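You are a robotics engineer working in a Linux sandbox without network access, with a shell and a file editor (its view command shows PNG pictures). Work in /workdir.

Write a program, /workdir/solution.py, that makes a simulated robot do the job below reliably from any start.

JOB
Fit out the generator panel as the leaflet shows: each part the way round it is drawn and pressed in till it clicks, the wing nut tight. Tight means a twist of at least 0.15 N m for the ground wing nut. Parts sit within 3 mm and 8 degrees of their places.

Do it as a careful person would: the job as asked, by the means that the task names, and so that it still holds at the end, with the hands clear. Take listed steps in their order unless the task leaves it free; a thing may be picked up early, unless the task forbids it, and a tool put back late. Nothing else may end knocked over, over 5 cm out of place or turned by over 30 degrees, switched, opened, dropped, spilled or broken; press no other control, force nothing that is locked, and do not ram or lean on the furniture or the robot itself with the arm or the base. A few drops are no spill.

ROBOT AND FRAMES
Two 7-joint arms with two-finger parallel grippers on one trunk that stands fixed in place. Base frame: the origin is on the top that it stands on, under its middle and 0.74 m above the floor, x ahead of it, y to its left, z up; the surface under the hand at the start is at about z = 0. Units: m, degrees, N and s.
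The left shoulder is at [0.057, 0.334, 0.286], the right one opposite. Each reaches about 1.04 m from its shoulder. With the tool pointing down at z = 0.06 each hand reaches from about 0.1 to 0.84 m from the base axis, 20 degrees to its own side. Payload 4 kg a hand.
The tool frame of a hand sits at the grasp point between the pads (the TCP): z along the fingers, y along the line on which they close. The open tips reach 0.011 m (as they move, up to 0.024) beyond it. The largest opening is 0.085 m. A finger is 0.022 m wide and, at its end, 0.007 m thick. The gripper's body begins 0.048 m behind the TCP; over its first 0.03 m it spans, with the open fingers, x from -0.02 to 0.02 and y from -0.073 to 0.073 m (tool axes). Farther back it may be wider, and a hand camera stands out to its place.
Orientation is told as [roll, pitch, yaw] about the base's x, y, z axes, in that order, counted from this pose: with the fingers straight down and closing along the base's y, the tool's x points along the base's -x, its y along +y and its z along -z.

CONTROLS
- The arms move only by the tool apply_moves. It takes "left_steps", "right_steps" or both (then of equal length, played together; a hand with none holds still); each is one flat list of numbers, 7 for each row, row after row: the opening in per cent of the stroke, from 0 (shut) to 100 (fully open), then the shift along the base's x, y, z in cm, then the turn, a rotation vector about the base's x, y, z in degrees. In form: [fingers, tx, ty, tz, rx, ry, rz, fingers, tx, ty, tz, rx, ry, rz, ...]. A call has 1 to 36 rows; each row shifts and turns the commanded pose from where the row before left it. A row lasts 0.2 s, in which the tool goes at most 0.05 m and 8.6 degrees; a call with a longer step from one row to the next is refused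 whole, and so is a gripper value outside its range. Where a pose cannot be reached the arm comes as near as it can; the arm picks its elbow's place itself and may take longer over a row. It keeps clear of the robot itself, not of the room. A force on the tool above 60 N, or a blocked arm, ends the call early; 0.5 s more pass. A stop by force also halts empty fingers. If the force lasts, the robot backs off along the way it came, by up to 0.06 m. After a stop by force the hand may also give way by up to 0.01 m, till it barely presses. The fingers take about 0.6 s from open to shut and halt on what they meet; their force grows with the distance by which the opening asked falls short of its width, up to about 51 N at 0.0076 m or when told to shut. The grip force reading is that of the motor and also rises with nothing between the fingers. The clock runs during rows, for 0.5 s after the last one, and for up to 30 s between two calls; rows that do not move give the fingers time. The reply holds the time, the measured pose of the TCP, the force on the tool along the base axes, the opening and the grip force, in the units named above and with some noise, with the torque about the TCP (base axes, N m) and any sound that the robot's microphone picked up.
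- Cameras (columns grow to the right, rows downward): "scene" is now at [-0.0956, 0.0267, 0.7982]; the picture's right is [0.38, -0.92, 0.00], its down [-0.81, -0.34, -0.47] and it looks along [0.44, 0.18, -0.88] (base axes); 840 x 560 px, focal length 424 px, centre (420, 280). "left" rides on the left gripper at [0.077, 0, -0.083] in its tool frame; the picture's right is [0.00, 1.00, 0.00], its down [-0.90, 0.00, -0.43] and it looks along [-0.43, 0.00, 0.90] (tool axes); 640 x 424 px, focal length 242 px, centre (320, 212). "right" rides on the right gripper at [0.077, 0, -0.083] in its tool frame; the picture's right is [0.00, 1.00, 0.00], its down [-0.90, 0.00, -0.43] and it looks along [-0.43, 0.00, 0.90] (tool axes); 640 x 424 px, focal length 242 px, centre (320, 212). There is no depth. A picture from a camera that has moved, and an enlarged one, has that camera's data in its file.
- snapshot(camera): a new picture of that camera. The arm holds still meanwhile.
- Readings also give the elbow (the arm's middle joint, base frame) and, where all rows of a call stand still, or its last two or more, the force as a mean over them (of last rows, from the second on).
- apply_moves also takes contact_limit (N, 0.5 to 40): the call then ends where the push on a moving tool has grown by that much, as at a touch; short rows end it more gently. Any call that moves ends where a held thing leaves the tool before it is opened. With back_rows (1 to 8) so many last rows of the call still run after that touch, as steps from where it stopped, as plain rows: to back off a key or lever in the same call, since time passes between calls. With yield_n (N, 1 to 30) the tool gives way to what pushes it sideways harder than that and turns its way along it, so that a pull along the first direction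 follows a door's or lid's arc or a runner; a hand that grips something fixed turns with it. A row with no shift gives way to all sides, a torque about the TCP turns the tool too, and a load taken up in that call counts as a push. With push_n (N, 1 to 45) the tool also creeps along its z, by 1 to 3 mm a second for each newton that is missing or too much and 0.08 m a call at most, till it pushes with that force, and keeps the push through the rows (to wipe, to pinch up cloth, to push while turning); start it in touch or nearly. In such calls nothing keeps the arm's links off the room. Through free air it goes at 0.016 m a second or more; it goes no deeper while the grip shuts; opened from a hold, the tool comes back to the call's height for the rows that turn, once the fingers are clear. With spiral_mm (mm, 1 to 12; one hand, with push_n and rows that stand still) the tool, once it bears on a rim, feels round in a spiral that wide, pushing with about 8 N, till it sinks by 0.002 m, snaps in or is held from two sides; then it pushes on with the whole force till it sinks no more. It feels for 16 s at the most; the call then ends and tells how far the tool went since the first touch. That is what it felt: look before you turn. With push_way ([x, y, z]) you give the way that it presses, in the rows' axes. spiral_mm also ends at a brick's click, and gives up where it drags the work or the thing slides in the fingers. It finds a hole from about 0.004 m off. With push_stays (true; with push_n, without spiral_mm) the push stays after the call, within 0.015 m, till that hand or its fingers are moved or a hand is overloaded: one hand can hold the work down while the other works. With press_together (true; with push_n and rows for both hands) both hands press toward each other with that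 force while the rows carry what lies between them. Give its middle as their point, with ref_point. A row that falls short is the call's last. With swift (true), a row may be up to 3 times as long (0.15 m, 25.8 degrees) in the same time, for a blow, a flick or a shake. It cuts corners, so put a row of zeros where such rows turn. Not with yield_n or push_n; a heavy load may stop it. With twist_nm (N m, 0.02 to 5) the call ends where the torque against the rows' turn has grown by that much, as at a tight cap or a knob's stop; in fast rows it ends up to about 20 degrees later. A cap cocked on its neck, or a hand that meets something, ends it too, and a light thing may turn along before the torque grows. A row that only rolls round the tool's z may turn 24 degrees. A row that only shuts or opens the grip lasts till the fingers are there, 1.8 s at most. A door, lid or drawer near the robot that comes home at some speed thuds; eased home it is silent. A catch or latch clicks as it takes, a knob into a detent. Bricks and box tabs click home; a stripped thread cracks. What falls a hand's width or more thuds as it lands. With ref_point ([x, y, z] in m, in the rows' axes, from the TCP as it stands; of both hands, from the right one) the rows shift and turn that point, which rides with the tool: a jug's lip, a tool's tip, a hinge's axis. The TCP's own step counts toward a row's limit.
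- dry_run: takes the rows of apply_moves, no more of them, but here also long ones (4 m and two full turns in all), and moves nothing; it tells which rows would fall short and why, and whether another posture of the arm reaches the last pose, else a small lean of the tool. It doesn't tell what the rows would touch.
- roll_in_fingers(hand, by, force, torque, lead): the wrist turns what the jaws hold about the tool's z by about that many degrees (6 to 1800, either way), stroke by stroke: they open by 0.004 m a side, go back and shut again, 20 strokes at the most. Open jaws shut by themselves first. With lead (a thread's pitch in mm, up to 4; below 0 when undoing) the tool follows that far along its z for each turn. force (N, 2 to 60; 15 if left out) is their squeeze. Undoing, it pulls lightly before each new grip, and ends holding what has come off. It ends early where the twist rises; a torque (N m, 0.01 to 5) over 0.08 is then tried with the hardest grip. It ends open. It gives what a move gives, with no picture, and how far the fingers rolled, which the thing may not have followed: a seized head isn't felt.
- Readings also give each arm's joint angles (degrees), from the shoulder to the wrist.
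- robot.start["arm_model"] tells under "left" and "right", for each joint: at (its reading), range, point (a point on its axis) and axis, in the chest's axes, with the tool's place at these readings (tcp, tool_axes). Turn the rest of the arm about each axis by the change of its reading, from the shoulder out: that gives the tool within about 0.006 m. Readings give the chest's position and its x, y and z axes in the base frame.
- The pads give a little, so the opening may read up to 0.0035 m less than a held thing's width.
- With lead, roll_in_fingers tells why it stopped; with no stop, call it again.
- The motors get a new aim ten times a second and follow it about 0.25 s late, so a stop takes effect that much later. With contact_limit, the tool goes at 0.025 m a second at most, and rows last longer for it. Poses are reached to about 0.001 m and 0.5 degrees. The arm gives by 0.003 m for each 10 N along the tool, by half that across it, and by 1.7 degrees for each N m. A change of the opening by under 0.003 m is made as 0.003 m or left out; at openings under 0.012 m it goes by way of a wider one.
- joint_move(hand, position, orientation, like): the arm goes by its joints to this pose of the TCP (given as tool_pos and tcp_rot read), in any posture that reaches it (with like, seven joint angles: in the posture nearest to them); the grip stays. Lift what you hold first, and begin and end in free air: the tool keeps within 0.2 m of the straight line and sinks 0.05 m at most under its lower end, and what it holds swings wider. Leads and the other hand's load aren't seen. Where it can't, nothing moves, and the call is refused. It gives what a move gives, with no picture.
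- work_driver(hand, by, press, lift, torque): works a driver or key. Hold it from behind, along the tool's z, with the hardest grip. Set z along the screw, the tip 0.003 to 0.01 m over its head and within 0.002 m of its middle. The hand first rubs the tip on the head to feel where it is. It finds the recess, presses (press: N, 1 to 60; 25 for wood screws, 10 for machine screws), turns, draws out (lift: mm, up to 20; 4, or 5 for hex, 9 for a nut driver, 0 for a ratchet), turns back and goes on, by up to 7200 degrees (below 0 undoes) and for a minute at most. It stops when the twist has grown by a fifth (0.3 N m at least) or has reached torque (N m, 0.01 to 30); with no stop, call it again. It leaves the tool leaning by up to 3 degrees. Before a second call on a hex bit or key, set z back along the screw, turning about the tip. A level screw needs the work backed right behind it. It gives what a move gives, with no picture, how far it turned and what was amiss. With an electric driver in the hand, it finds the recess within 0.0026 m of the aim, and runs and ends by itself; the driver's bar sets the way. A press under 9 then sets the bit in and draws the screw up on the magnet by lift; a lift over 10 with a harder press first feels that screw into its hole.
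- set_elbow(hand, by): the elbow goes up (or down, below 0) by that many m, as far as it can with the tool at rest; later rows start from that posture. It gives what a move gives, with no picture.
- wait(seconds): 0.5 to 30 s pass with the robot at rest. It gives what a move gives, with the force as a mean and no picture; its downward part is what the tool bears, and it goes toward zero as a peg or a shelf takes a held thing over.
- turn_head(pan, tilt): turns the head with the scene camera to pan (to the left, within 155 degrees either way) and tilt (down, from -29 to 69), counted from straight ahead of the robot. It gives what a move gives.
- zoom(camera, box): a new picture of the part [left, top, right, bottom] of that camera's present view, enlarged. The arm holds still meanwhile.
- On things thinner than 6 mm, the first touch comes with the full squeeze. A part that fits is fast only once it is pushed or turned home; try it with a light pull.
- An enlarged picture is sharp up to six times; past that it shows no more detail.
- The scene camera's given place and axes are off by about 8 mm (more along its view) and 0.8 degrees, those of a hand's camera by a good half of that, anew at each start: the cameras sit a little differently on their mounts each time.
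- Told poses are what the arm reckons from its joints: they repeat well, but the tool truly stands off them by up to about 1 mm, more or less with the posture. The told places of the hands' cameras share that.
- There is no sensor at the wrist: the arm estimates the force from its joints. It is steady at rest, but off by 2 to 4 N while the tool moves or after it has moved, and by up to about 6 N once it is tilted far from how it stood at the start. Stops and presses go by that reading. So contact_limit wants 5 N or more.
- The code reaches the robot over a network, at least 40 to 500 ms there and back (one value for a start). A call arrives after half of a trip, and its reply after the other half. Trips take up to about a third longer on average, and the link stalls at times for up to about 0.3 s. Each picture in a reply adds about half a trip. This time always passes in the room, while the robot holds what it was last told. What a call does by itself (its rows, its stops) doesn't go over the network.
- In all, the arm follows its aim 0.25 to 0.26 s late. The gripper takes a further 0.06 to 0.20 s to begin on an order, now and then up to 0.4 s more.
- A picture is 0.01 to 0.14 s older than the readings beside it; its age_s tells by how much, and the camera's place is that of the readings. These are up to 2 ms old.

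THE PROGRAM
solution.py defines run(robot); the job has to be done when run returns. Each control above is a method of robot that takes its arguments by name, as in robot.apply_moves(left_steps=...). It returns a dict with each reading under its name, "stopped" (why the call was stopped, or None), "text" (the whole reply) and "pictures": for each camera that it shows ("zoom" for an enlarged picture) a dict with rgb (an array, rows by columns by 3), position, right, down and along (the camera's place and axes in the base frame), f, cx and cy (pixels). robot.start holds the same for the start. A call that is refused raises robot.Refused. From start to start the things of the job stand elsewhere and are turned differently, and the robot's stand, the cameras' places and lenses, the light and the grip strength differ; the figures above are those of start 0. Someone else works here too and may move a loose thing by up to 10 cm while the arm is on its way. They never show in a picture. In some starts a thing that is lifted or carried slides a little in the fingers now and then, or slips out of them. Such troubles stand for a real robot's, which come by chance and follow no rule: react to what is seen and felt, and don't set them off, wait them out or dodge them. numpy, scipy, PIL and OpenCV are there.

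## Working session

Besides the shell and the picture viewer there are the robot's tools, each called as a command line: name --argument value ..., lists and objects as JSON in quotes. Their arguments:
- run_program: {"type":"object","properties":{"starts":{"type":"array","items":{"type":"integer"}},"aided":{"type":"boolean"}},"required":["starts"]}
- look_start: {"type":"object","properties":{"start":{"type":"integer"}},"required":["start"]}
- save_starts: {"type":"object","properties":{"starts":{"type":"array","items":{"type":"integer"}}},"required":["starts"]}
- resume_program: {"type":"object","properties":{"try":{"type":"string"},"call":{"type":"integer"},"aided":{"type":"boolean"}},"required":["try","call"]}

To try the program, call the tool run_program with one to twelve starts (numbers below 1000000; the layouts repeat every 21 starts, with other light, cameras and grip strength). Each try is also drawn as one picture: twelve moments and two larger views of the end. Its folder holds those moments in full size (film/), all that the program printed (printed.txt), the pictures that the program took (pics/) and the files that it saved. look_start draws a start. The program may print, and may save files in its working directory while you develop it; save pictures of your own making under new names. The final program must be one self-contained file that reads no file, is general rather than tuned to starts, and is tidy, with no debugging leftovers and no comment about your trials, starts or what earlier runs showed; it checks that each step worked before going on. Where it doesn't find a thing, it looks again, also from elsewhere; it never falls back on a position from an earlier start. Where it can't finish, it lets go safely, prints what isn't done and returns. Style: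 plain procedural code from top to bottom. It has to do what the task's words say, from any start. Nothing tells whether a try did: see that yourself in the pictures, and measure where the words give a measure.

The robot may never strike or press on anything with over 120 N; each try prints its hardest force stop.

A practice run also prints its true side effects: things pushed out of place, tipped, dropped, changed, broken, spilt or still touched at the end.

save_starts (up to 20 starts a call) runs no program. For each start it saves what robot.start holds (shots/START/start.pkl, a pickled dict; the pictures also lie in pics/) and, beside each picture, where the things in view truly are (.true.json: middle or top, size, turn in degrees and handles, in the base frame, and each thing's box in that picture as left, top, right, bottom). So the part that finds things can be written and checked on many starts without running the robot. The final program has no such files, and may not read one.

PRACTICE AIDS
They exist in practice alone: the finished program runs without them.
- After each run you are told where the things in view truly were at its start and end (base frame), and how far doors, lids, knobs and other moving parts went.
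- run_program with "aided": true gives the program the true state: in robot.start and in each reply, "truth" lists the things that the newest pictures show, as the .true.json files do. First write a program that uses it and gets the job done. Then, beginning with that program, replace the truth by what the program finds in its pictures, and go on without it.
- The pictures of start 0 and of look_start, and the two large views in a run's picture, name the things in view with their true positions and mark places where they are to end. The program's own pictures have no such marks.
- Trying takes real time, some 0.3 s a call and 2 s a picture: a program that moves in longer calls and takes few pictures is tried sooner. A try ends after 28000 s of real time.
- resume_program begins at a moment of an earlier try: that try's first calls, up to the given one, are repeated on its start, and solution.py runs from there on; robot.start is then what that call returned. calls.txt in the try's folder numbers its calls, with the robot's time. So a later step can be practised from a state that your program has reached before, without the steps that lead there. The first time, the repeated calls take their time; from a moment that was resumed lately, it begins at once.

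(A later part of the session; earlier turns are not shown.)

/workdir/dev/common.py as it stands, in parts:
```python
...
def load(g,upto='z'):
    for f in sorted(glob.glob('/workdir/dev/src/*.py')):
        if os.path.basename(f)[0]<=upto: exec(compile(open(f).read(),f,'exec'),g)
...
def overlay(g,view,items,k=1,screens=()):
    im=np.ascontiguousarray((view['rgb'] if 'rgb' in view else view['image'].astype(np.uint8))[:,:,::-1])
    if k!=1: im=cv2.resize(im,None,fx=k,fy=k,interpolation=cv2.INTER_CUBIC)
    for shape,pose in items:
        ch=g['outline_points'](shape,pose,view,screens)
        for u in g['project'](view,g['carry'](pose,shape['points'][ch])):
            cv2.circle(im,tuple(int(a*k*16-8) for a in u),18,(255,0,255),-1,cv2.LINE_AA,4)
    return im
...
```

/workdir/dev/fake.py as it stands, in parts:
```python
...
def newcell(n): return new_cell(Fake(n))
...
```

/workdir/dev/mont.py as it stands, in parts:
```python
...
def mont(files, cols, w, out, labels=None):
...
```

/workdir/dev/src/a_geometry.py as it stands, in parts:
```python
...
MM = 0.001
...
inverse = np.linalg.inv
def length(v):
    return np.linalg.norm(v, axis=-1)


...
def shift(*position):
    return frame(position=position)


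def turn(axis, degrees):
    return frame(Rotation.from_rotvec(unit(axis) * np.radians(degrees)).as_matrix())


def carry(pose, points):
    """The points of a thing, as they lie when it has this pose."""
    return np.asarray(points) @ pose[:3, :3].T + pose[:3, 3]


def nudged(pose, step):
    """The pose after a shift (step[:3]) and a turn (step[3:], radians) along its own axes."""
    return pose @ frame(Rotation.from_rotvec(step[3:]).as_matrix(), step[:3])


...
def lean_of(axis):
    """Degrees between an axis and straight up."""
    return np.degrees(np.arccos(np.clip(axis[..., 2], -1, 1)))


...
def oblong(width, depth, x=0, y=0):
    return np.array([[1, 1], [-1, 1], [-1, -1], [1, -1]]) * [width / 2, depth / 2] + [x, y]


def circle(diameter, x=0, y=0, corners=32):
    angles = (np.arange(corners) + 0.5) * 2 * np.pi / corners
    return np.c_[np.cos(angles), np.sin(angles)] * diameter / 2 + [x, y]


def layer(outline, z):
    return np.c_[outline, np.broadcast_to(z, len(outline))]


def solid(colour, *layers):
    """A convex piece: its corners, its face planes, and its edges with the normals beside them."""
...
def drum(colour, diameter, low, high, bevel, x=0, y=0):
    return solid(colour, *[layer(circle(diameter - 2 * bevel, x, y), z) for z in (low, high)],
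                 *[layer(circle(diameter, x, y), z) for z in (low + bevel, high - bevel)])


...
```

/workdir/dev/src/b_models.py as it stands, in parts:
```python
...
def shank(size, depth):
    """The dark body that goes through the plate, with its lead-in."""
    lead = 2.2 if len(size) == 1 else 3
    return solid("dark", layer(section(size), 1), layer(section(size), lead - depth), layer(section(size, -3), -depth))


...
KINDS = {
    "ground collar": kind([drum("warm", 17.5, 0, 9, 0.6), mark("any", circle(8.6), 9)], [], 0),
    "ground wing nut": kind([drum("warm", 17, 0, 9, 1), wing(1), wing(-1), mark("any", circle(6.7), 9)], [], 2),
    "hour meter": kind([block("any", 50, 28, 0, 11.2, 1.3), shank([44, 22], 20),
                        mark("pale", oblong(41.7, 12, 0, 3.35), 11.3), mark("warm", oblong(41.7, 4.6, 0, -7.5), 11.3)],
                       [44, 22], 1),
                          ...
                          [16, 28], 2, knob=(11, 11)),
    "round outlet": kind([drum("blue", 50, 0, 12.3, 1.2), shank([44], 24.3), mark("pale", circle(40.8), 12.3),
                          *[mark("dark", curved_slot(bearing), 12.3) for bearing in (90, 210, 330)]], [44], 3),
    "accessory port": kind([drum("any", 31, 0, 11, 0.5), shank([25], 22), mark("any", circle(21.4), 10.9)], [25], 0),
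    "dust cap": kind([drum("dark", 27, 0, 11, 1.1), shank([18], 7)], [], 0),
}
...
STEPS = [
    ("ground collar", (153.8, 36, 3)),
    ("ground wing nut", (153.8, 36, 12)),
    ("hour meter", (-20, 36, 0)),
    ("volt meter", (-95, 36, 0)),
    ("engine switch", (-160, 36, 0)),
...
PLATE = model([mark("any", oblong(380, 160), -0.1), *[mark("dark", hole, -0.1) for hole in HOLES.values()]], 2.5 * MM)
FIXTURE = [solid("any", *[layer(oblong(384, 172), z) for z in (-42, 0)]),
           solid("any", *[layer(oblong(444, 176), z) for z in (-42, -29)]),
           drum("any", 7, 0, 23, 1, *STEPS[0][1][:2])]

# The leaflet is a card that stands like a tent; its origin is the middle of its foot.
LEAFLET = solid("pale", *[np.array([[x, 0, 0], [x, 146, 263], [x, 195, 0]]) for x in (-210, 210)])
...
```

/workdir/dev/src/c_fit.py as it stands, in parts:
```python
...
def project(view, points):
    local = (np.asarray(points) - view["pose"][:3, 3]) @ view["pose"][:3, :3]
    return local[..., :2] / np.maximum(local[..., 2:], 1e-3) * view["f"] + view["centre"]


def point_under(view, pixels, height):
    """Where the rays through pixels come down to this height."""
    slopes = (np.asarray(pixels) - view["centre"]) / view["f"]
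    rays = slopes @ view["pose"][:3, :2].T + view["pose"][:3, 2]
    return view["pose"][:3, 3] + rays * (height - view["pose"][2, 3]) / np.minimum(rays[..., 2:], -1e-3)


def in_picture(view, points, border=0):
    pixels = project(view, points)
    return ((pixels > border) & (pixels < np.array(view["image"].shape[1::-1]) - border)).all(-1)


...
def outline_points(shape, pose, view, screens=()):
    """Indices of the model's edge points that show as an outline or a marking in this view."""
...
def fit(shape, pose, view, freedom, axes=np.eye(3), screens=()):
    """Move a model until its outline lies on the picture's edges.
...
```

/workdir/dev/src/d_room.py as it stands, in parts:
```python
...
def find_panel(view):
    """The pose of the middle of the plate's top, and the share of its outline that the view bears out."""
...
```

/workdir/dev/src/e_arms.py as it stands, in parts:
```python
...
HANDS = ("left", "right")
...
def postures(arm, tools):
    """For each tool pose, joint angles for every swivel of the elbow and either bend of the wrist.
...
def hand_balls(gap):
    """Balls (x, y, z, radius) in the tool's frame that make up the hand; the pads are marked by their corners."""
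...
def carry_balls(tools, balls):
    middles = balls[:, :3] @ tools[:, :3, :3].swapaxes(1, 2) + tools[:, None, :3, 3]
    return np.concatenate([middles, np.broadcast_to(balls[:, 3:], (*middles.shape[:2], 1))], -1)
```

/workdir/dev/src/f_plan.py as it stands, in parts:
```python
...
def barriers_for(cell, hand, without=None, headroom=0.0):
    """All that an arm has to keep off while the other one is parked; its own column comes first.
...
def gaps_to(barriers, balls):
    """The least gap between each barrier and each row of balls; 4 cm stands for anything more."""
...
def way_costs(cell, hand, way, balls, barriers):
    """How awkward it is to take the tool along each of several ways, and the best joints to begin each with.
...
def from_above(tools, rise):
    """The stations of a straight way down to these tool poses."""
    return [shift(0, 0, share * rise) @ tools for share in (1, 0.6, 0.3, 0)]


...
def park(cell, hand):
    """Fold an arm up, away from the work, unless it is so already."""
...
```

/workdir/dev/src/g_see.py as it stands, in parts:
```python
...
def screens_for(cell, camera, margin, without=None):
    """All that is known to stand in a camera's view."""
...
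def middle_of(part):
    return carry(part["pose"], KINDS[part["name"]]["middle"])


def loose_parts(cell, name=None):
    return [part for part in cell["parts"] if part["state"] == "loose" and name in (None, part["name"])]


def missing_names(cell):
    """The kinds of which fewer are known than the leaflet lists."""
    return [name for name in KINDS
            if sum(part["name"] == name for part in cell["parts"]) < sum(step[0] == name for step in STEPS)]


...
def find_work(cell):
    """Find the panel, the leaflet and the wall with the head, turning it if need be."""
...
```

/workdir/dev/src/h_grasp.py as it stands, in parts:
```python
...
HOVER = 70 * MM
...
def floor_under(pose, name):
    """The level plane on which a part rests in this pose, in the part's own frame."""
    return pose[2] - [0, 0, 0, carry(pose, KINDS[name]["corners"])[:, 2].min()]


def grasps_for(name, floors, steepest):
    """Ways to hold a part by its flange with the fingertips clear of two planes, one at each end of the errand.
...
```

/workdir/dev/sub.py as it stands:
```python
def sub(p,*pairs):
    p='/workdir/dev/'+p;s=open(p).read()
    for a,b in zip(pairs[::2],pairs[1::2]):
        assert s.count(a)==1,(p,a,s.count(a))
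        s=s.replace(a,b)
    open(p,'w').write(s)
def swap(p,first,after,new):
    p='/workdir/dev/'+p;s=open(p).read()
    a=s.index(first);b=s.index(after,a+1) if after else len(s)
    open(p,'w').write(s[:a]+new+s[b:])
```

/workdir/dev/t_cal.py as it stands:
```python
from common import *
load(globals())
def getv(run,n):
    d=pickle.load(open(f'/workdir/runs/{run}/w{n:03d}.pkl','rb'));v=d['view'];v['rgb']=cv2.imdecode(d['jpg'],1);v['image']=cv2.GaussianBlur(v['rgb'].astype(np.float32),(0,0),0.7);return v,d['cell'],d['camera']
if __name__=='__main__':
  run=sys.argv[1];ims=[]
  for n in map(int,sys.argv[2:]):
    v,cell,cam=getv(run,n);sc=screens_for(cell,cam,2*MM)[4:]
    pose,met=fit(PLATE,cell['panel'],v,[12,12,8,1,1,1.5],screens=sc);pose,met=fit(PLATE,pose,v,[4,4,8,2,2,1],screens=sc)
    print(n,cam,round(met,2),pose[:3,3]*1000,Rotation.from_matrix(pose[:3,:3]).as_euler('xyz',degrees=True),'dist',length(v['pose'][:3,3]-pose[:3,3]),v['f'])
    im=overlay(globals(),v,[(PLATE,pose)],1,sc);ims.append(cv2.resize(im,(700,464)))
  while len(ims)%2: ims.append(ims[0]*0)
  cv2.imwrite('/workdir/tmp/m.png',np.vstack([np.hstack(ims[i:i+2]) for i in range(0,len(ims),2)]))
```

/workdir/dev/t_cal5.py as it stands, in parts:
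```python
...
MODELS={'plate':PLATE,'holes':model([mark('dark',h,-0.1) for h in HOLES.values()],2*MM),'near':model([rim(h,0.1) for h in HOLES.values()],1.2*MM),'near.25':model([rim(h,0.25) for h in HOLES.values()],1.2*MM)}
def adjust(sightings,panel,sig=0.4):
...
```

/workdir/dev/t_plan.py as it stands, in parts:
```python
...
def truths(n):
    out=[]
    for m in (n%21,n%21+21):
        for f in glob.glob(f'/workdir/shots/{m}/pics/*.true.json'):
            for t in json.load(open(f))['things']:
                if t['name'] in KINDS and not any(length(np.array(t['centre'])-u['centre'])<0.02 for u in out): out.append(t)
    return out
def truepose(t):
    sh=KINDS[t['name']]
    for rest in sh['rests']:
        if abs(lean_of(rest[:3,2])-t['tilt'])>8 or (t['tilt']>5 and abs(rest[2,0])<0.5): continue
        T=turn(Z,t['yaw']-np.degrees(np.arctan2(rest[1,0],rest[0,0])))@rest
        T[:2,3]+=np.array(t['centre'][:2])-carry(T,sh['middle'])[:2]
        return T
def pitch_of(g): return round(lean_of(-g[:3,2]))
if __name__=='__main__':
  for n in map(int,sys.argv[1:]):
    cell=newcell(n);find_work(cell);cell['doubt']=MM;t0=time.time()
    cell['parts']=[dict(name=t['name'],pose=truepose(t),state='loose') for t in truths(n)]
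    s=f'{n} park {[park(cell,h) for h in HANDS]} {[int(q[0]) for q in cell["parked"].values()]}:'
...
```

```bash
cd /workdir/dev; python3 - <<'E'
from sub import *
sub('src/b_models.py','shank([44], 24.3)','shank([44], 24.9)','drum("dark", 27, 0, 11, 1.1), shank([18], 7)','drum("dark", 27, 0, 10, 0.8), shank([18], 8)')
E
cat > t_none.py <<'E'
from t_plan import *
def why(cell,part,step):
    name=part['name'];print(name,(middle_of(part)*1000).round(),'panel frame',(carry(inverse(cell['panel']),middle_of(part))*1000).round(),'yaw',np.degrees(np.arctan2(part['pose'][1,0],part['pose'][0,0])).round(),'axis',part['pose'][:3,2].round(2))
    for hand in HANDS:
        arm=cell['arms'][hand];print('  ',hand,'dist',length((middle_of(part)-arm['shoulder'])[:2]).round(3))
        B=barriers_for(cell,hand,part)
        fl=floor_under(part['pose'],name)
        for width,grasps,costs in grasps_for(name,[fl,fl],[57,57]):
            tools=part['pose']@grasps;way=from_above(tools,HOVER)
            sp=np.array([postures(arm,t)[2] for t in way]).min(0).max(1)
            gaps=np.min([gaps_to(B,carry_balls(t,hand_balls(width+12*MM))) for t in way],0)
            c=way_costs(cell,hand,way,hand_balls(width+12*MM),B)[0]
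            print('     w',round(width*1000),'n',len(grasps),'reach',(sp>0).sum(),'clear',(gaps.min(0)>0).sum(),'both',((sp>0)&(gaps.min(0)>0)).sum(),'ok',np.isfinite(c).sum(),'blockers',[(int(k),int(n)) for k,n in zip(*np.unique(gaps.argmin(0)[gaps.min(0)<=0],return_counts=True))],'best gap %.1f'%(gaps.min(0)[sp>0].max(initial=-1)*1000),'leans',sorted({int(lean_of(-t[:3,2]).round()) for t in tools[np.isfinite(c)]}))
if __name__=='__main__':
  for a in sys.argv[1:]:
    n,key=a.split(':');n=int(n)
    cell=newcell(n);find_work(cell);cell['doubt']=MM
    cell['parts']=[dict(name=t['name'],pose=truepose(t),state='loose') for t in truths(n)]
    [park(cell,h) for h in HANDS];print('==',n,{h:q[0] for h,q in cell['parked'].items()},cell['panel'][:2,3].round(2),np.degrees(np.arctan2(cell['panel'][1,0],cell['panel'][0,0])).round(),cell['wall'])
    for step in STEPS:
        if key in step[0]:
            for part in loose_parts(cell,step[0]): why(cell,part,step)
            break
E
python3 t_none.py 2:cap 5:breaker 14:breaker 15:breaker 10:nut 20:nut
```

```text
== 2 {'left': np.float64(20.0), 'right': np.float64(-50.0)} [0.51 0.01] 1.0 0.47000000000000064
dust cap [669. 110.   9.] panel frame [162.  99. -33.] yaw -24.0 axis [0. 0. 1.]
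   left dist 0.648
     w 27 n 108 reach 80 clear 0 both 0 ok 0 blockers [(10, 10), (11, 96), (12, 2)] best gap -1.9 leans []
   right dist 0.751
     w 27 n 108 reach 36 clear 0 both 0 ok 0 blockers [(10, 10), (11, 96), (12, 2)] best gap -10.0 leans []
== 5 {'left': np.float64(-140.0), 'right': np.float64(40.0)} [0.36 0.22] -135.0 0.46000000000000063
reset breaker [299. -19.  10.] panel frame [211. 132. -32.] yaw -127.0 axis [-0.59 -0.79  0.18]
   left dist 0.423
     w 34 n 20 reach 20 clear 4 both 4 ok 4 blockers [(6, 2), (9, 6), (11, 8)] best gap 2.7 leans [32, 44]
   right dist 0.392
     w 34 n 20 reach 14 clear 10 both 6 ok 6 blockers [(2, 1), (5, 1), (11, 8)] best gap 5.8 leans [4, 8, 20]
reset breaker [142. 173.  10.] panel frame [ 187. -115.  -32.] yaw 100.0 axis [-0.17  0.97  0.18]
   left dist 0.177
     w 34 n 20 reach 8 clear 2 both 0 ok 0 blockers [(0, 8), (11, 10)] best gap -8.5 leans []
   right dist 0.51
     w 34 n 20 reach 16 clear 0 both 0 ok 0 blockers [(1, 2), (6, 8), (11, 10)] best gap -0.1 leans []
== 14 {'left': np.float64(-130.0), 'right': np.float64(-20.0)} [0.28 0.2 ] -90.0 0.46000000000000063
reset breaker [ 258. -172.   10.] panel frame [372. -28. -32.] yaw 16.0 axis [0.95 0.27 0.18]
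   left dist 0.54
     w 34 n 20 reach 20 clear 13 both 13 ok 13 blockers [(2, 1), (6, 6)] best gap 6.2 leans [4, 8, 16, 20, 32, 44, 56]
   right dist 0.253
     w 34 n 20 reach 10 clear 15 both 9 ok 9 blockers [(0, 4), (2, 1)] best gap 5.6 leans [8, 20, 32, 44, 56]
reset breaker [191.   6.  10.] panel frame [193. -94. -32.] yaw -170.0 axis [-0.97 -0.17  0.18]
   left dist 0.349
     w 34 n 20 reach 20 clear 0 both 0 ok 0 blockers [(11, 8), (12, 4), (15, 5), (16, 3)] best gap -3.0 leans []
   right dist 0.361
     w 34 n 20 reach 20 clear 0 both 0 ok 0 blockers [(11, 8), (12, 4), (15, 5), (16, 3)] best gap -3.0 leans []
== 15 {'left': np.float64(-150.0), 'right': np.float64(-20.0)} [0.28 0.29] -91.0 0.46500000000000064
reset breaker [141. 331.  10.] panel frame [ -40. -140.  -32.] yaw 120.0 axis [-0.49  0.85  0.18]
   left dist 0.081
     w 34 n 20 reach 6 clear 0 both 0 ok 0 blockers [(0, 16), (11, 4)] best gap -10.2 leans []
   right dist 0.666
     w 34 n 20 reach 12 clear 0 both 0 ok 0 blockers [(1, 10), (6, 6), (11, 4)] best gap -8.1 leans []
reset breaker [105. -78.  10.] panel frame [ 370. -172.  -32.] yaw 174.0 axis [-0.98  0.1   0.18]
   left dist 0.411
     w 34 n 20 reach 20 clear 8 both 8 ok 8 blockers [(2, 1), (14, 2), (15, 8), (23, 1)] best gap 4.1 leans [4, 16, 28, 40]
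   right dist 0.256
     w 34 n 20 reach 20 clear 8 both 8 ok 8 blockers [(2, 1), (14, 2), (15, 8), (23, 1)] best gap 4.1 leans [4, 16, 28, 40]
== 10 {'left': np.float64(-140.0), 'right': np.float64(-20.0)} [0.29 0.25] -90.0 0.46500000000000064
ground wing nut [336.  20.   8.] panel frame [227.  44. -34.] yaw -85.0 axis [0. 0. 1.]
   left dist 0.415
     w 17 n 10 reach 10 clear 0 both 0 ok 0 blockers [(12, 10)] best gap -2.2 leans []
   right dist 0.446
     w 17 n 10 reach 10 clear 0 both 0 ok 0 blockers [(12, 10)] best gap -2.2 leans []
== 20 {'left': np.float64(20.0), 'right': np.float64(-50.0)} [ 0.51 -0.  ] -0.0 0.46500000000000064
ground wing nut [725.  72.   8.] panel frame [211.  76. -34.] yaw 114.0 axis [0. 0. 1.]
   left dist 0.713
     w 17 n 10 reach 6 clear 0 both 0 ok 0 blockers [(11, 10)] best gap -10.4 leans []
   right dist 0.777
     w 17 n 10 reach 0 clear 0 both 0 ok 0 blockers [(11, 10)] best gap -1000.0 leans []
```

```bash
cd /workdir; ls shots | tr '\n' ' '; ls shots/2/pics; python3 -c "
import json;d=json.load(open('shots/2/pics/000_scene.true.json'));print({k:(v if k!='things' else len(v)) for k,v in d.items()});print([t['name'] for t in d['things']]);print(d['things'][0]);print(d['things'][-1])"
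```

```text
0 1 10 11 12 13 14 15 16 17 18 19 2 20 21 22 23 24 25 26 27 28 29 3 30 31 32 33 34 35 36 37 38 39 4 5 6 7 8 9 000_left.json
000_left.png
000_left.true.json
000_right.json
000_right.png
000_right.true.json
000_scene.json
000_scene.png
000_scene.true.json
{'time_s': 0.0, 'things': 15}
['ground collar', 'square outlet', 'square outlet', 'reset breaker', 'reset breaker', 'round outlet', 'accessory port', 'engine switch', 'volt meter', 'hour meter', 'green pilot light', 'orange pilot light', 'dust cap', 'ground wing nut', 'generator panel leaflet']
{'name': 'ground collar', 'centre': [0.745, 0.16, 0.005], 'size': [0.018, 0.017, 0.009], 'yaw': 92.0, 'tilt': 0, 'foot_top_z': [0.0, 0.009], 'box': [298, 186, 306, 193]}
{'name': 'generator panel leaflet', 'centre': [0.559, 0.294, 0.133], 'size': [0.42, 0.193, 0.265], 'yaw': 0.0, 'tilt': 0, 'foot_top_z': [0.0, 0.265], 'box': [141, 136, 288, 339]}
```

```bash
cd /workdir/dev; cat > t_true.py <<'E'
from t_plan import *
from t_cal5 import MODELS
out={}
for n in range(40):
    cell=newcell(n);find_work(cell);v=cell['wide']['scene']
    T=[t for t in json.load(open(f'/workdir/shots/{n}/pics/000_scene.true.json'))['things'] if t['name'] in KINDS and truepose(t) is not None and t['box'][0]>1 and t['box'][1]>1 and t['box'][2]<838 and t['box'][3]<558]
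    def res(x):
        w=dict(v,pose=nudged(v['told'],x));r=[]
        for t in T:
            p=project(w,carry(truepose(t),KINDS[t['name']]['corners']));r+=list((p.min(0)+p.max(0))/2-(np.array(t['box'][:2])+t['box'][2:])/2)
        return np.r_[np.array(r)/0.4,x/np.array([6,6,12,10,10,10])*1000]
    r=least_squares(res,np.zeros(6),x_scale=1e-3,loss='soft_l1');w=dict(v,pose=nudged(v['told'],r.x))
    p,m=find_panel(w);p,m=fit(MODELS['holes'],p,w,[3,3,0,0,0,1],screens=screens_for(cell,'scene',2*MM)[4:])
    out[n]=p;print(n,len(T),np.abs(r.fun[:-6]).mean().round(2),(p[:2,3]*1000).round(1),np.degrees(np.arctan2(p[1,0],p[0,0])).round(1),round(m,2),((cell['panel']-p)[:2,3]*1000).round())
pickle.dump(out,open('/workdir/tmp/panels.pkl','wb'))
E
python3 t_true.py | sort -k1,1n | awk '{print}' | (head -21; echo; tail -n +1) | cut -c1-70 | paste - - | head -30
```

```text
	Traceback (most recent call last):
  File "/workdir/dev/t_true.py", line 6, in <module>
    T=[t for t in json.load(open(f'/workdir/shots/{n}/pics/000_scene.true.json'))['things'] if t['name'] in KINDS and truepose(t) is not None and t['box'][0]>1 and t['box'][1]>1 and t['box'][2]<838 and t['box'][3]<558]
                                                                                                                                                  ~^^^^^^^
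KeyError: 'box'
```

```bash
cd /workdir/dev; sed -i "s/if t\['name'\] in KINDS and truepose(t)/if 'box' in t and t['name'] in KINDS and truepose(t)/" t_true.py; python3 t_true.py > ../tmp/true.txt; head -21 ../tmp/true.txt > ../tmp/a.txt; tail -n +22 ../tmp/true.txt | paste ../tmp/a.txt -
```

```text
0 11 1.41 [293.9 248.7] -90.0 0.91 [-13.  -5.]	21 11 1.23 [293.8 249.7] -90.0 0.92 [-13.   8.]
1 14 0.55 [499.5  -4.9] 0.0 0.94 [ 22. -11.]	22 14 0.76 [499.4  -5.2] -0.0 0.93 [22. -9.]
2 14 0.96 [499.9  -4.9] -0.0 0.95 [ 9. 12.]	23 12 0.52 [499.4  -5.3] -0.0 0.92 [7. 4.]
3 12 0.83 [294.9 150.2] -90.0 0.92 [-10.  10.]	24 12 0.75 [295.3 149.9] -90.0 0.91 [-3.  2.]
4 13 0.65 [499.3  -4.6] -0.0 0.91 [  8. -19.]	25 14 0.78 [500.1  -5.2] -0.0 0.93 [25. -3.]
5 14 1.01 [349.9 216. ] -134.9 0.89 [6. 7.]	26 14 1.06 [349.8 216. ] -134.9 0.95 [-12.  13.]
6 14 0.55 [278.9 145.3] -135.0 0.92 [ 5. 13.]	27 14 0.63 [279.5 145.8] -135.0 0.92 [ 6. 20.]
7 13 0.64 [294.7 199.9] -90.0 0.93 [-10.  -4.]	28 13 0.41 [294.9 200.2] -90.0 0.93 [-4.  2.]
8 13 0.68 [294.7 200.4] -89.9 0.93 [ 2. -0.]	29 12 0.56 [294.3 200. ] -90.0 0.93 [-17.  -2.]
9 12 0.93 [399.7   4.7] -179.9 0.91 [20. -2.]	30 10 0.96 [399.5   4.8] -180.0 0.96 [ 25. -16.]
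10 14 1.76 [294.2 249.9] -89.9 0.93 [-4. -4.]	31 14 1.38 [294.7 249. ] -90.0 0.93 [-14. -12.]
11 12 0.86 [244.8 200.9] -90.0 0.92 [-5.  9.]	32 10 0.72 [245.1 200.6] -90.0 0.94 [-21.   9.]
12 14 1.47 [294.3 199.2] -89.9 0.95 [-12.  -6.]	33 14 1.2 [294.4 199.8] -90.0 0.93 [-1. -2.]
13 13 0.79 [294.6 199.9] -90.0 0.94 [-9.  7.]	34 13 0.97 [294.2 199.4] -90.0 0.94 [-4.  2.]
14 14 0.86 [294.9 199.7] -90.0 0.93 [-10.   0.]	35 14 0.73 [294.9 200.2] -90.0 0.96 [-6. -5.]
15 11 0.53 [295.2 299.7] -90.0 0.92 [-15. -10.]	36 13 0.66 [294.1 299.3] -90.0 0.91 [-10.  14.]
16 14 0.65 [350.1 215.8] -135.1 0.91 [7. 5.]	37 14 0.76 [350.1 216. ] -135.1 0.95 [-6. 21.]
17 14 0.82 [499.6  -4.6] -0.1 0.92 [ 13. -26.]	38 13 0.75 [499.1  -4.7] -0.1 0.94 [ 9. -4.]
18 12 1.05 [295.1 300. ] -90.0 0.92 [-17.  -1.]	39 11 1.03 [295.3 300.4] -90.1 0.95 [-4. -9.]
19 14 0.59 [400.2   4.8] -179.9 0.95 [24. 12.]	
20 13 0.53 [499.   -4.9] 0.1 0.94 [15.  1.]	
```

```bash
cd /workdir/dev; cat > t_fix.py <<'E'
from t_cal5 import *
def errs(run):
    S=[]
    for n in range(1,8):
        v,cell,cam=getv(run,n);sc=screens_for(cell,cam,2*MM)[4:];M=MODELS['near']
        pose,met=fit(MODELS['holes'],cell['panel'],v,[12,12,8,1,1,1.5],screens=sc)
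        pose,met=fit(M,pose,v,[2,2,4,1.5,1.5,0.5],screens=sc)
        ch=outline_points(M,pose,v,sc);S.append((cam,v['told'],inverse(v['pose'])@pose,M['points'][ch][::len(ch)//12]))
    return adjust(S,cell['panel'])[0]
E={r:errs(r) for r in ('014_start0','014_start1')};pickle.dump(E,open('/workdir/tmp/E.pkl','wb'))
ims=[];labs=[]
for a in sys.argv[1:]:
    if '_' in a: run=a;continue
    v,cell,cam=getv(run,int(a));v['pose']=nudged(v['told'],E[run][1][cam])
    im=(255*(overlay(globals(),v,[],2)/255.)**0.6).astype(np.uint8)
    for piece in FIXTURE:
        for e in piece['edges']:
            P=carry(E[run][0],np.linspace(e[0],e[1],60))
            for u in project(v,P[in_picture(v,P)]): cv2.circle(im,tuple(int(x*2) for x in u),1,(255,0,255),-1)
    ims.append(im);labs.append(a)
mont(ims,2,900,'/workdir/tmp/m.png',labs)
E
python3 t_fix.py 014_start0 4 40 014_start1 103 28 25 101
```

```text
(no output)
```

View /workdir/tmp/m.png

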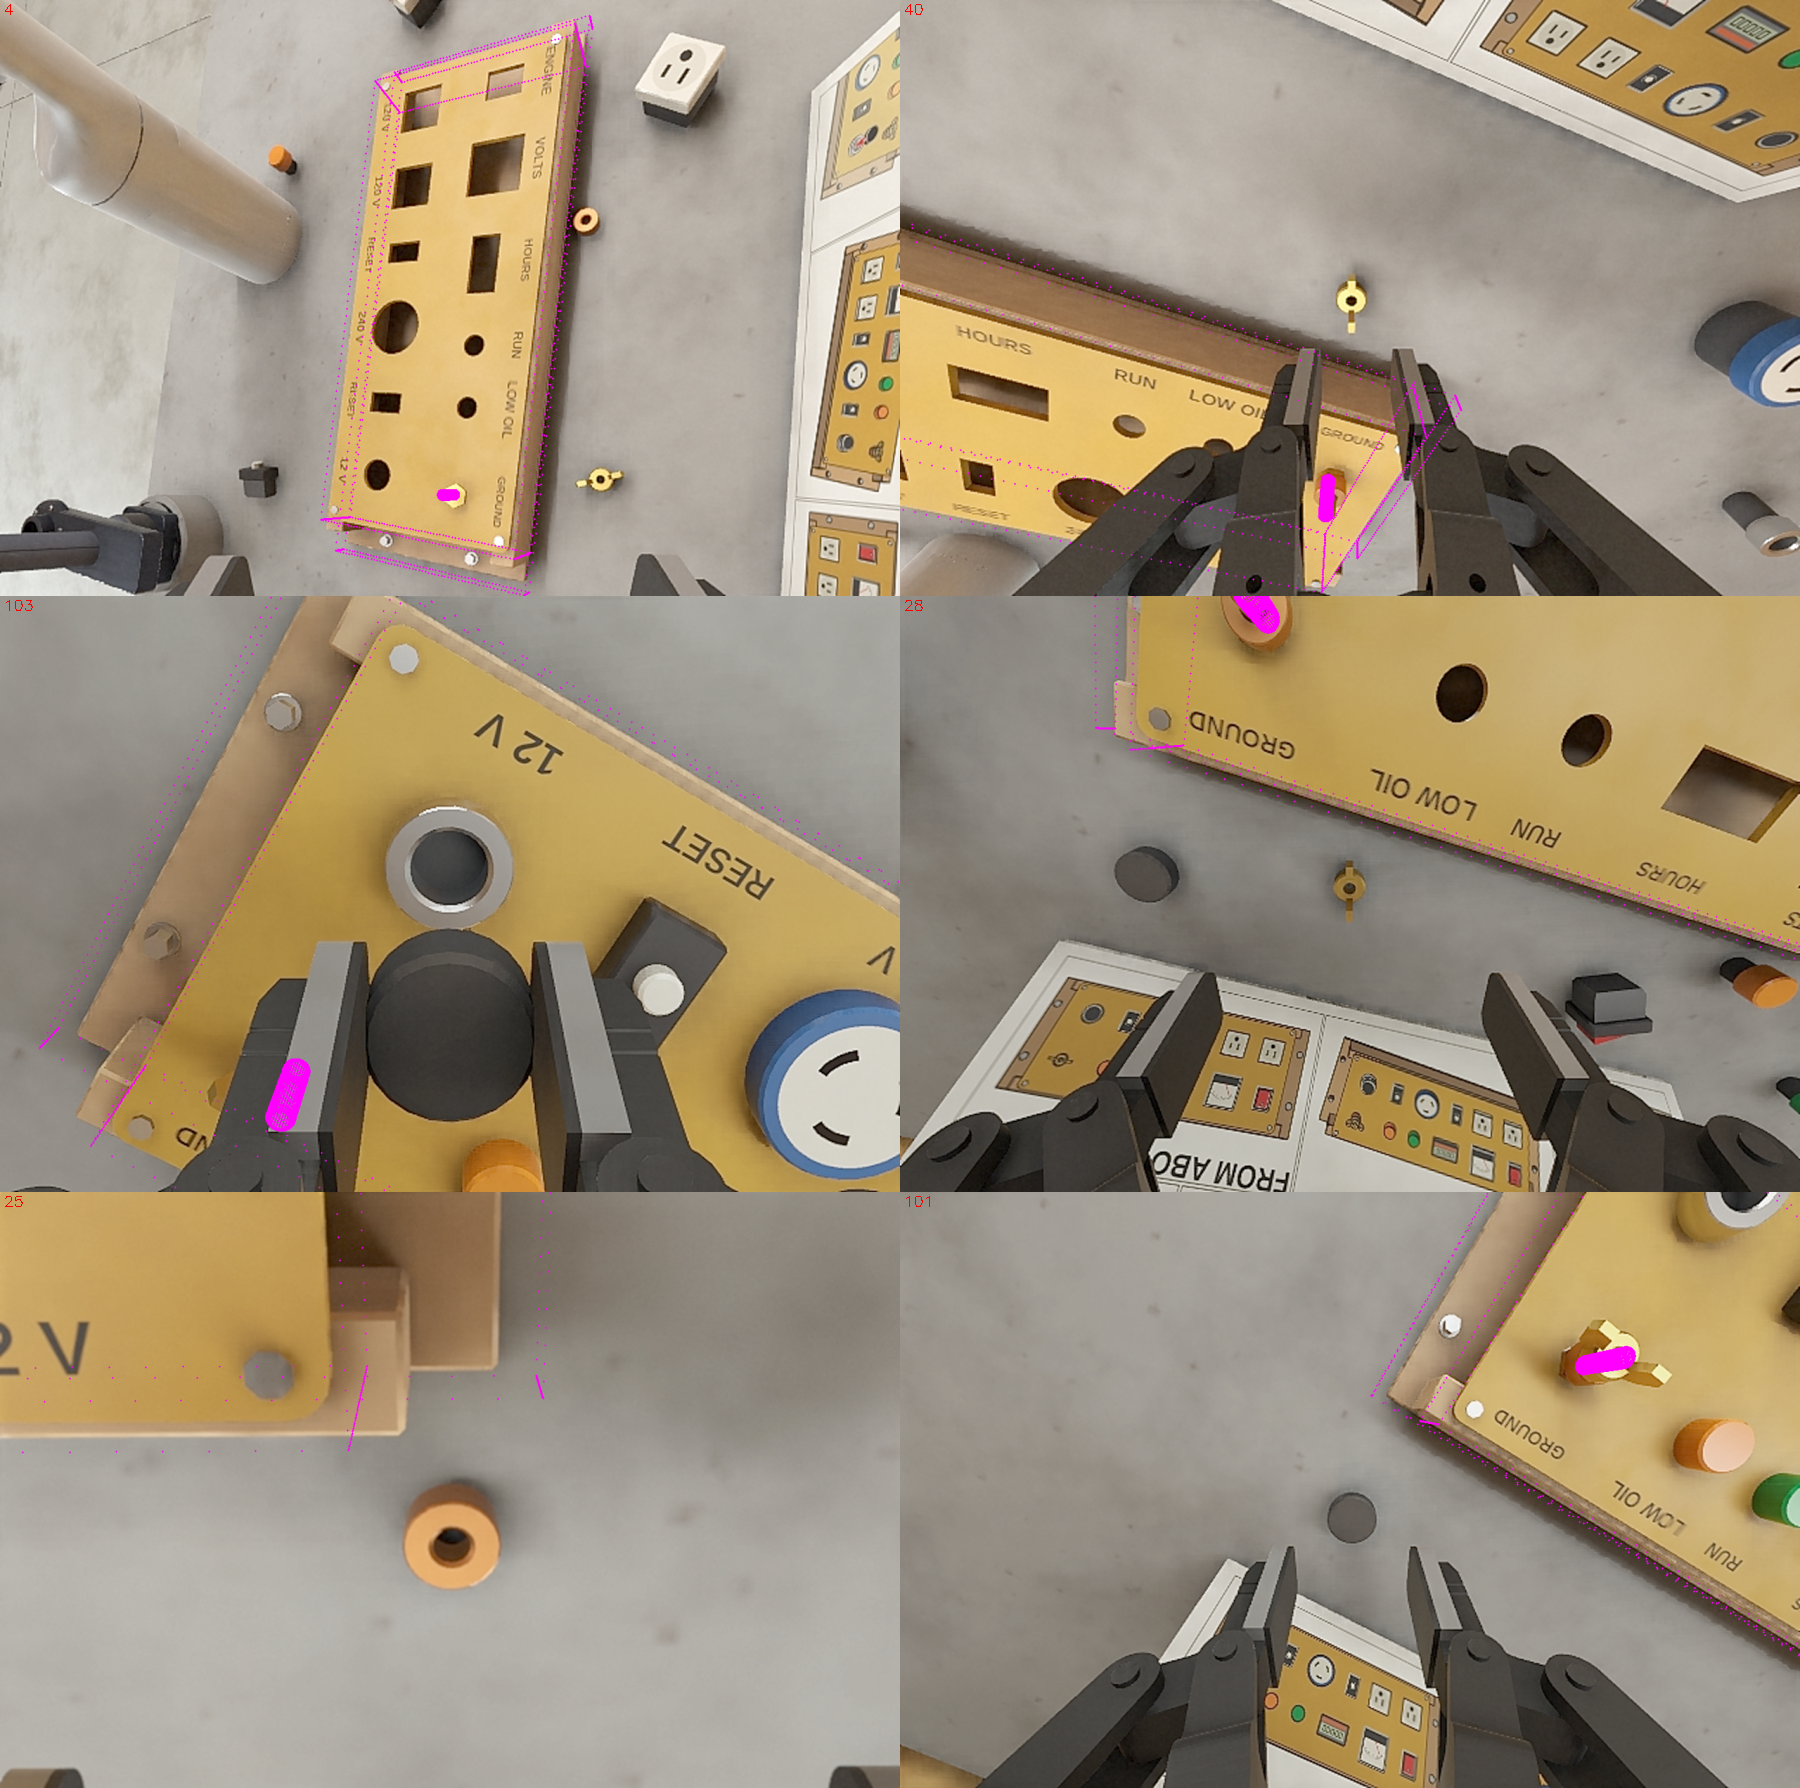

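```bash
cd /workdir/dev; cat > t_x.py <<'E'
from t_cal import *
E=pickle.load(open('/workdir/tmp/E.pkl','rb'))
def at(run,n,px,zs):
    v,cell,cam=getv(run,n);v['pose']=nudged(v['told'],E[run][1][cam])
    for z in zs: print(n,px,z,(carry(inverse(E[run][0]),point_under(v,np.array(px)*640/900,z*MM))*1000).round(1))
at('014_start1',25,(405,242),[38]);at('014_start1',25,(498,176),[0,6,10]);at('014_start1',103,(78,438),[0,6,10]);at('014_start1',101,(488,208),[0,6,10]);at('014_start1',103,(283,116),[10,14]);at('014_start1',101,(550,133),[10,14]);at('014_start0',4,(526,580),[0,10]);at('014_start0',4,(471,559),[10,14])
E
python3 t_x.py
```

```text
25 (405, 242) 38 [199.8 -85.   -4. ]
25 (498, 176) 0 [215.1 -86.5 -42. ]
25 (498, 176) 6 [214.8 -84.8 -36. ]
25 (498, 176) 10 [214.6 -83.6 -32. ]
103 (78, 438) 0 [215.9  87.  -42. ]
103 (78, 438) 6 [214.9  82.6 -36. ]
103 (78, 438) 10 [214.3  79.7 -32. ]
101 (488, 208) 0 [213.1  85.3 -42. ]
101 (488, 208) 6 [213.5  85.7 -36. ]
101 (488, 208) 10 [213.8  86.  -32. ]
103 (283, 116) 10 [205.4 -40.9 -32. ]
103 (283, 116) 14 [204.9 -41.7 -28. ]
101 (550, 133) 10 [206.2  40.5 -32. ]
101 (550, 133) 14 [206.7  41.7 -28. ]
4 (526, 580) 0 [213.1  84.5 -42. ]
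4 (526, 580) 10 [211.   87.2 -32. ]
4 (471, 559) 10 [204.2  41.5 -32. ]
4 (471, 559) 14 [203.4  43.1 -28. ]
```

```bash
cd /workdir/dev; python3 - <<'E'
from sub import *
swap('src/b_models.py','FIXTURE = ','# The leaflet is','''FIXTURE = [solid("any", *[layer(oblong(400, 170), z) for z in (-42, -4)], layer(oblong(380, 160), 0)),
           solid("any", *[layer(oblong(430, 170), z) for z in (-42, -35)]),
           solid("any", *[layer(oblong(420, 94), z) for z in (-42, -28)]),
           drum("any", 7, 0, 23, 1, *STEPS[0][1][:2])]

''')
sub('t_plan.py',"cell=newcell(n);find_work(cell);cell['doubt']=MM;t0=time.time()\n    cell['parts']=[dict(name=t['name'],pose=truepose(t),state='loose') for t in truths(n)]","cell=truecell(n);t0=time.time()",
"def pitch_of","""def truecell(n):
    f=f'/workdir/tmp/room{n}.pkl';cell=newcell(n)
    if not os.path.exists(f):
        find_work(cell);P=pickle.load(open('/workdir/tmp/panels.pkl','rb'))[n]
        L=[t for t in json.load(open(f'/workdir/shots/{n}/pics/000_scene.true.json'))['things'] if 'leaflet' in t['name']][0]
        pickle.dump(dict(panel=P,wall=cell['wall'],leaflet=shift(*L['centre'][:2],0)@turn(Z,L['yaw'])@shift(0,-0.0965,0)),open(f,'wb'))
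    cell.update(pickle.load(open(f,'rb')),doubt=MM)
    cell['parts']=[dict(name=t['name'],pose=truepose(t),state='loose') for t in truths(n)]
    return cell
def pitch_of""")
sub('t_none.py',"cell=newcell(n);find_work(cell);cell['doubt']=MM\n    cell['parts']=[dict(name=t['name'],pose=truepose(t),state='loose') for t in truths(n)]","cell=truecell(n)")
E
python3 t_none.py 2:cap 5:breaker 14:breaker 15:breaker 10:nut 20:nut; python3 - <<'E'
import sys;sys.path.insert(0,'/workdir/dev')
from t_plan import *
for n in range(21):
    c=truecell(n);L=inverse(c['panel'])@c['leaflet'];print(n,len(c['parts']),(L[:2,3]*1000).round(),np.degrees(np.arctan2(L[1,0],L[0,0])).round(),round(c['wall'],3),'sh',[(carry(inverse(c['panel']),a['shoulder'])[:2]*1000).round().tolist() for a in c['arms'].values()],[ [s[0] for s in STEPS if s[0]==k][0][-9:] for k in missing_names(c)])
E
```

```text
== 2 {'left': np.float64(20.0), 'right': np.float64(-60.0)} [ 0.5 -0. ] -0.0 0.47000000000000064
dust cap [669. 110.   9.] panel frame [169. 115. -33.] yaw -24.0 axis [0. 0. 1.]
   left dist 0.648
     w 27 n 108 reach 80 clear 20 both 19 ok 19 blockers [(10, 14), (11, 73), (27, 1)] best gap 8.1 leans [0, 12, 24, 36]
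   right dist 0.751
     w 27 n 108 reach 36 clear 20 both 0 ok 0 blockers [(10, 14), (11, 73), (27, 1)] best gap -2.0 leans []
== 5 {'left': np.float64(-140.0), 'right': np.float64(40.0)} [0.35 0.22] -135.0 0.46000000000000063
reset breaker [299. -19.  10.] panel frame [202. 130. -32.] yaw -127.0 axis [-0.59 -0.79  0.18]
   left dist 0.423
     w 34 n 20 reach 20 clear 4 both 4 ok 4 blockers [(6, 2), (9, 6), (11, 8)] best gap 2.7 leans [32, 44]
   right dist 0.392
     w 34 n 20 reach 14 clear 10 both 6 ok 6 blockers [(2, 1), (5, 1), (11, 8)] best gap 4.2 leans [4, 8, 20]
reset breaker [142. 173.  10.] panel frame [ 177. -117.  -32.] yaw 100.0 axis [-0.17  0.97  0.18]
   left dist 0.177
     w 34 n 20 reach 8 clear 4 both 0 ok 0 blockers [(0, 8), (11, 8)] best gap -4.7 leans []
   right dist 0.51
     w 34 n 20 reach 16 clear 2 both 2 ok 2 blockers [(1, 2), (6, 8), (11, 8)] best gap 1.4 leans [4]
== 14 {'left': np.float64(-140.0), 'right': np.float64(-20.0)} [0.29 0.2 ] -90.0 0.46000000000000063
reset breaker [ 258. -172.   10.] panel frame [372. -37. -32.] yaw 16.0 axis [0.95 0.27 0.18]
   left dist 0.54
     w 34 n 20 reach 20 clear 13 both 13 ok 13 blockers [(2, 1), (6, 6)] best gap 6.2 leans [4, 8, 16, 20, 32, 44, 56]
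   right dist 0.253
     w 34 n 20 reach 10 clear 15 both 9 ok 9 blockers [(0, 4), (2, 1)] best gap 5.6 leans [8, 20, 32, 44, 56]
reset breaker [191.   6.  10.] panel frame [ 194. -104.  -32.] yaw -170.0 axis [-0.97 -0.17  0.18]
   left dist 0.349
     w 34 n 20 reach 20 clear 6 both 6 ok 6 blockers [(11, 6), (16, 5), (17, 3)] best gap 6.2 leans [4, 8, 16, 20]
   right dist 0.361
     w 34 n 20 reach 20 clear 6 both 6 ok 6 blockers [(11, 6), (16, 5), (17, 3)] best gap 6.2 leans [4, 8, 16, 20]
== 15 {'left': np.float64(-160.0), 'right': np.float64(-20.0)} [0.3 0.3] -90.0 0.46500000000000064
reset breaker [141. 331.  10.] panel frame [ -31. -154.  -32.] yaw 120.0 axis [-0.49  0.85  0.18]
   left dist 0.081
     w 34 n 20 reach 6 clear 0 both 0 ok 0 blockers [(0, 18), (11, 2)] best gap -6.1 leans []
   right dist 0.666
     w 34 n 20 reach 12 clear 0 both 0 ok 0 blockers [(1, 12), (6, 6), (11, 2)] best gap -6.1 leans []
reset breaker [105. -78.  10.] panel frame [ 378. -190.  -32.] yaw 174.0 axis [-0.98  0.1   0.18]
   left dist 0.411
     w 34 n 20 reach 20 clear 8 both 8 ok 8 blockers [(2, 1), (15, 2), (16, 8), (24, 1)] best gap 4.1 leans [4, 16, 28, 40]
   right dist 0.256
     w 34 n 20 reach 20 clear 8 both 8 ok 8 blockers [(2, 1), (15, 2), (16, 8), (24, 1)] best gap 4.1 leans [4, 16, 28, 40]
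== 10 {'left': np.float64(-150.0), 'right': np.float64(-20.0)} [0.29 0.25] -90.0 0.46500000000000064
ground wing nut [336.  20.   8.] panel frame [230.  42. -34.] yaw -85.0 axis [0. 0. 1.]
   left dist 0.415
     w 17 n 10 reach 10 clear 6 both 6 ok 6 blockers [(11, 2), (12, 2)] best gap 3.2 leans [0, 12, 24]
   right dist 0.446
     w 17 n 10 reach 10 clear 6 both 6 ok 6 blockers [(11, 2), (12, 2)] best gap 3.2 leans [0, 12, 24]
== 20 {'left': np.float64(20.0), 'right': np.float64(-60.0)} [ 0.5 -0. ] 0.0 0.46500000000000064
ground wing nut [725.  72.   8.] panel frame [226.  77. -33.] yaw 114.0 axis [0. 0. 1.]
   left dist 0.713
     w 17 n 10 reach 6 clear 0 both 0 ok 0 blockers [(11, 10)] best gap -5.4 leans []
   right dist 0.777
     w 17 n 10 reach 0 clear 0 both 0 ok 0 blockers [(11, 10)] best gap -1000.0 leans []
0 14 [ 77. 242.] 2.0 0.48 sh [[-81.0, -234.0], [579.0, -234.0]] []
1 14 [ 38. 209.] -0.0 0.465 sh [[-439.0, 335.0], [-440.0, -325.0]] []
2 14 [ 59. 202.] 0.0 0.47 sh [[-440.0, 335.0], [-440.0, -325.0]] []
3 13 [ 67. 216.] -5.0 0.455 sh [[-180.0, -235.0], [480.0, -235.0]] ['lot light']
4 14 [ 31. 226.] -3.0 0.46 sh [[-439.0, 334.0], [-439.0, -326.0]] []
5 14 [-70. 199.] -8.0 0.46 sh [[124.0, -286.0], [591.0, 180.0]] []
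6 14 [-105.  236.] 4.0 0.475 sh [[25.0, -285.0], [491.0, 182.0]] []
7 13 [-100.  231.] -3.0 0.465 sh [[-130.0, -235.0], [530.0, -235.0]] ['ne switch']
8 13 [-58. 218.] -7.0 0.48 sh [[-130.0, -234.0], [530.0, -235.0]] ['lot light']
9 14 [-96. 195.] -1.0 0.455 sh [[339.0, -326.0], [340.0, 334.0]] []
10 14 [-21. 250.] -1.0 0.465 sh [[-80.0, -234.0], [580.0, -235.0]] []
11 13 [104. 227.] 1.0 0.475 sh [[-129.0, -185.0], [531.0, -184.0]] ['nd collar']
12 14 [-36. 232.] -0.0 0.46 sh [[-131.0, -234.0], [529.0, -235.0]] []
13 13 [-54. 244.] -4.0 0.46 sh [[-130.0, -235.0], [530.0, -234.0]] ['re outlet']
14 14 [ 31. 211.] -1.0 0.46 sh [[-131.0, -235.0], [529.0, -235.0]] []
15 13 [ 79. 199.] -3.0 0.465 sh [[-30.0, -235.0], [630.0, -235.0]] ['lot light']
16 14 [ 28. 204.] -3.0 0.46 sh [[125.0, -286.0], [591.0, 182.0]] []
17 14 [-20. 253.] 1.0 0.45 sh [[-440.0, 334.0], [-439.0, -326.0]] []
18 14 [-25. 228.] 7.0 0.48 sh [[-30.0, -235.0], [630.0, -235.0]] []
19 14 [  7. 178.] -0.0 0.47 sh [[340.0, -325.0], [341.0, 335.0]] []
20 14 [-83. 209.] 1.0 0.465 sh [[-439.0, 336.0], [-439.0, -324.0]] []
```

```bash
cd /workdir; awk '$2>640 && $2<676' runs/014_start1/calls.txt | tr '\n' ';'; grep -n "swing" runs/014_start1/printed.txt | awk -F'[][]' '$2>600 && $2<700' | cut -c1-110; cat dev/exp5.py | head -30
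```

```text
287 641.1 s apply_moves;288 644.1 s apply_moves;289 646.1 s apply_moves;290 647.9 s apply_moves;291 650.0 s joint_move;292 654.9 s joint_move;293 658.7 s joint_move;294 673.1 s joint_move;295 673.5 s zoom;296 675.3 s apply_moves;131:[ 608.1]    swing left True [76. 37.  0. 94.  1. 52. 13.] dq 1.0
135:[ 620.7]    swing left True [ 10.   0.   0.  80.   0. 100.   0.] dq 7.0
137:[ 636.0]    swing right True [  55.   60.  -35.   95. -152.  -95.  -16.] dq 0.0
149:[ 658.7]    swing right False [ 33.  44. -14.  80.  -7.  74. -42.] dq 94.0
155:[ 658.7]    swing right False [ -8.  55. -12.  60. -11.  78. -56.] dq 98.0
160:[ 658.7]    swing right False [ -4.  55. -12.  61. -12.  76. -60.] dq 96.0
165:[ 658.7]    swing right False [ -5.  46.   0.  79. -28.  60. -70.] dq 81.0
170:[ 658.7]    swing right False [ -1.  46.  -0.  79. -28.  59. -73.] dq 79.0
177:[ 673.1]    swing right True [ -6.  47. -14. 124.  23. -42.   6.] dq 1.0
182:[ 683.4]    swing right True [ -6.  47. -14. 124.  24. -42.   6.] dq 0.0
def run(robot):
    upd(robot.start)
    h='left';GRIP[h]=0
    z=0.0845
    for k in range(9):
        line(robot,h,grip=55,hold=1)
        yaw=S[h+'_tcp_rot'][2]
        rel(robot,h,[[55,0,0,0,0,0,22.5]]*8)
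        line(robot,h,pan(.154,.036,z));line(robot,h,pan(.154,.036,z))
        show(h,line(robot,h,grip=0,hold=1),'shut')
        r=rel(robot,h,[[0,0,0,-0.0078,0,0,-22.5]]*8,twist_nm=0.3);show(h,r,'turn')
        z-=0.000625
        if r['stopped']: break
    zoomat(robot,h,pose(h)[0]-[0,0,0.025],0.02,'nut')
    for k in range(8):
        r=rel(robot,h,[[0,0,0,0,0,0,-2]]*1+[[0]*7]*2);show(h,r,'more')
        print([S[h+'_wrist_torque'][2] for _ in range(4) if upd(robot.wait(seconds=0.5))])
        if S[h+'_wrist_torque'][2]>0.6: break
    zoomat(robot,h,pose(h)[0]-[0,0,0.025],0.02,'nut')
    line(robot,h,grip=55,hold=1);line(robot,h,pose(h)[0]+[0,0,0.05])
    # square outlet at 0.22,0.541 yaw -132
    for name,c,yaw,H,hx,hy,g in (('sq',(0.22,0.541),-132,0.033,-.155,-.036,65),('green',(0.368,0.572),0,0.025,.042,.036,45),('hour',(0.323,0.628),-46,0.031,-.02,.036,50)):
        R=toolR(yaw);z=H-0.007+tip(g*0.00085-0.015)
        jmove(robot,h,np.array([*c,0.13]),R);line(robot,h,[*c,z+0.03],R,grip=g);line(robot,h,[*c,z],R)
        show(h,line(robot,h,grip=0,hold=2),'grip')
        line(robot,h,[*c,0.13],R)
        R=toolR(-90.1)
        jmove(robot,h,pan(hx,hy,0.13),R);line(robot,h,pan(hx,hy,z+0.05),R);line(robot,h,pan(hx,hy,z+0.05),R)
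        zoomat(robot,h,pose(h)[0]-[0,0,0.035],0.035,name)
        show(h,line(robot,h,pan(hx,hy,z),step=0.002,contact_limit=6),'down')
```

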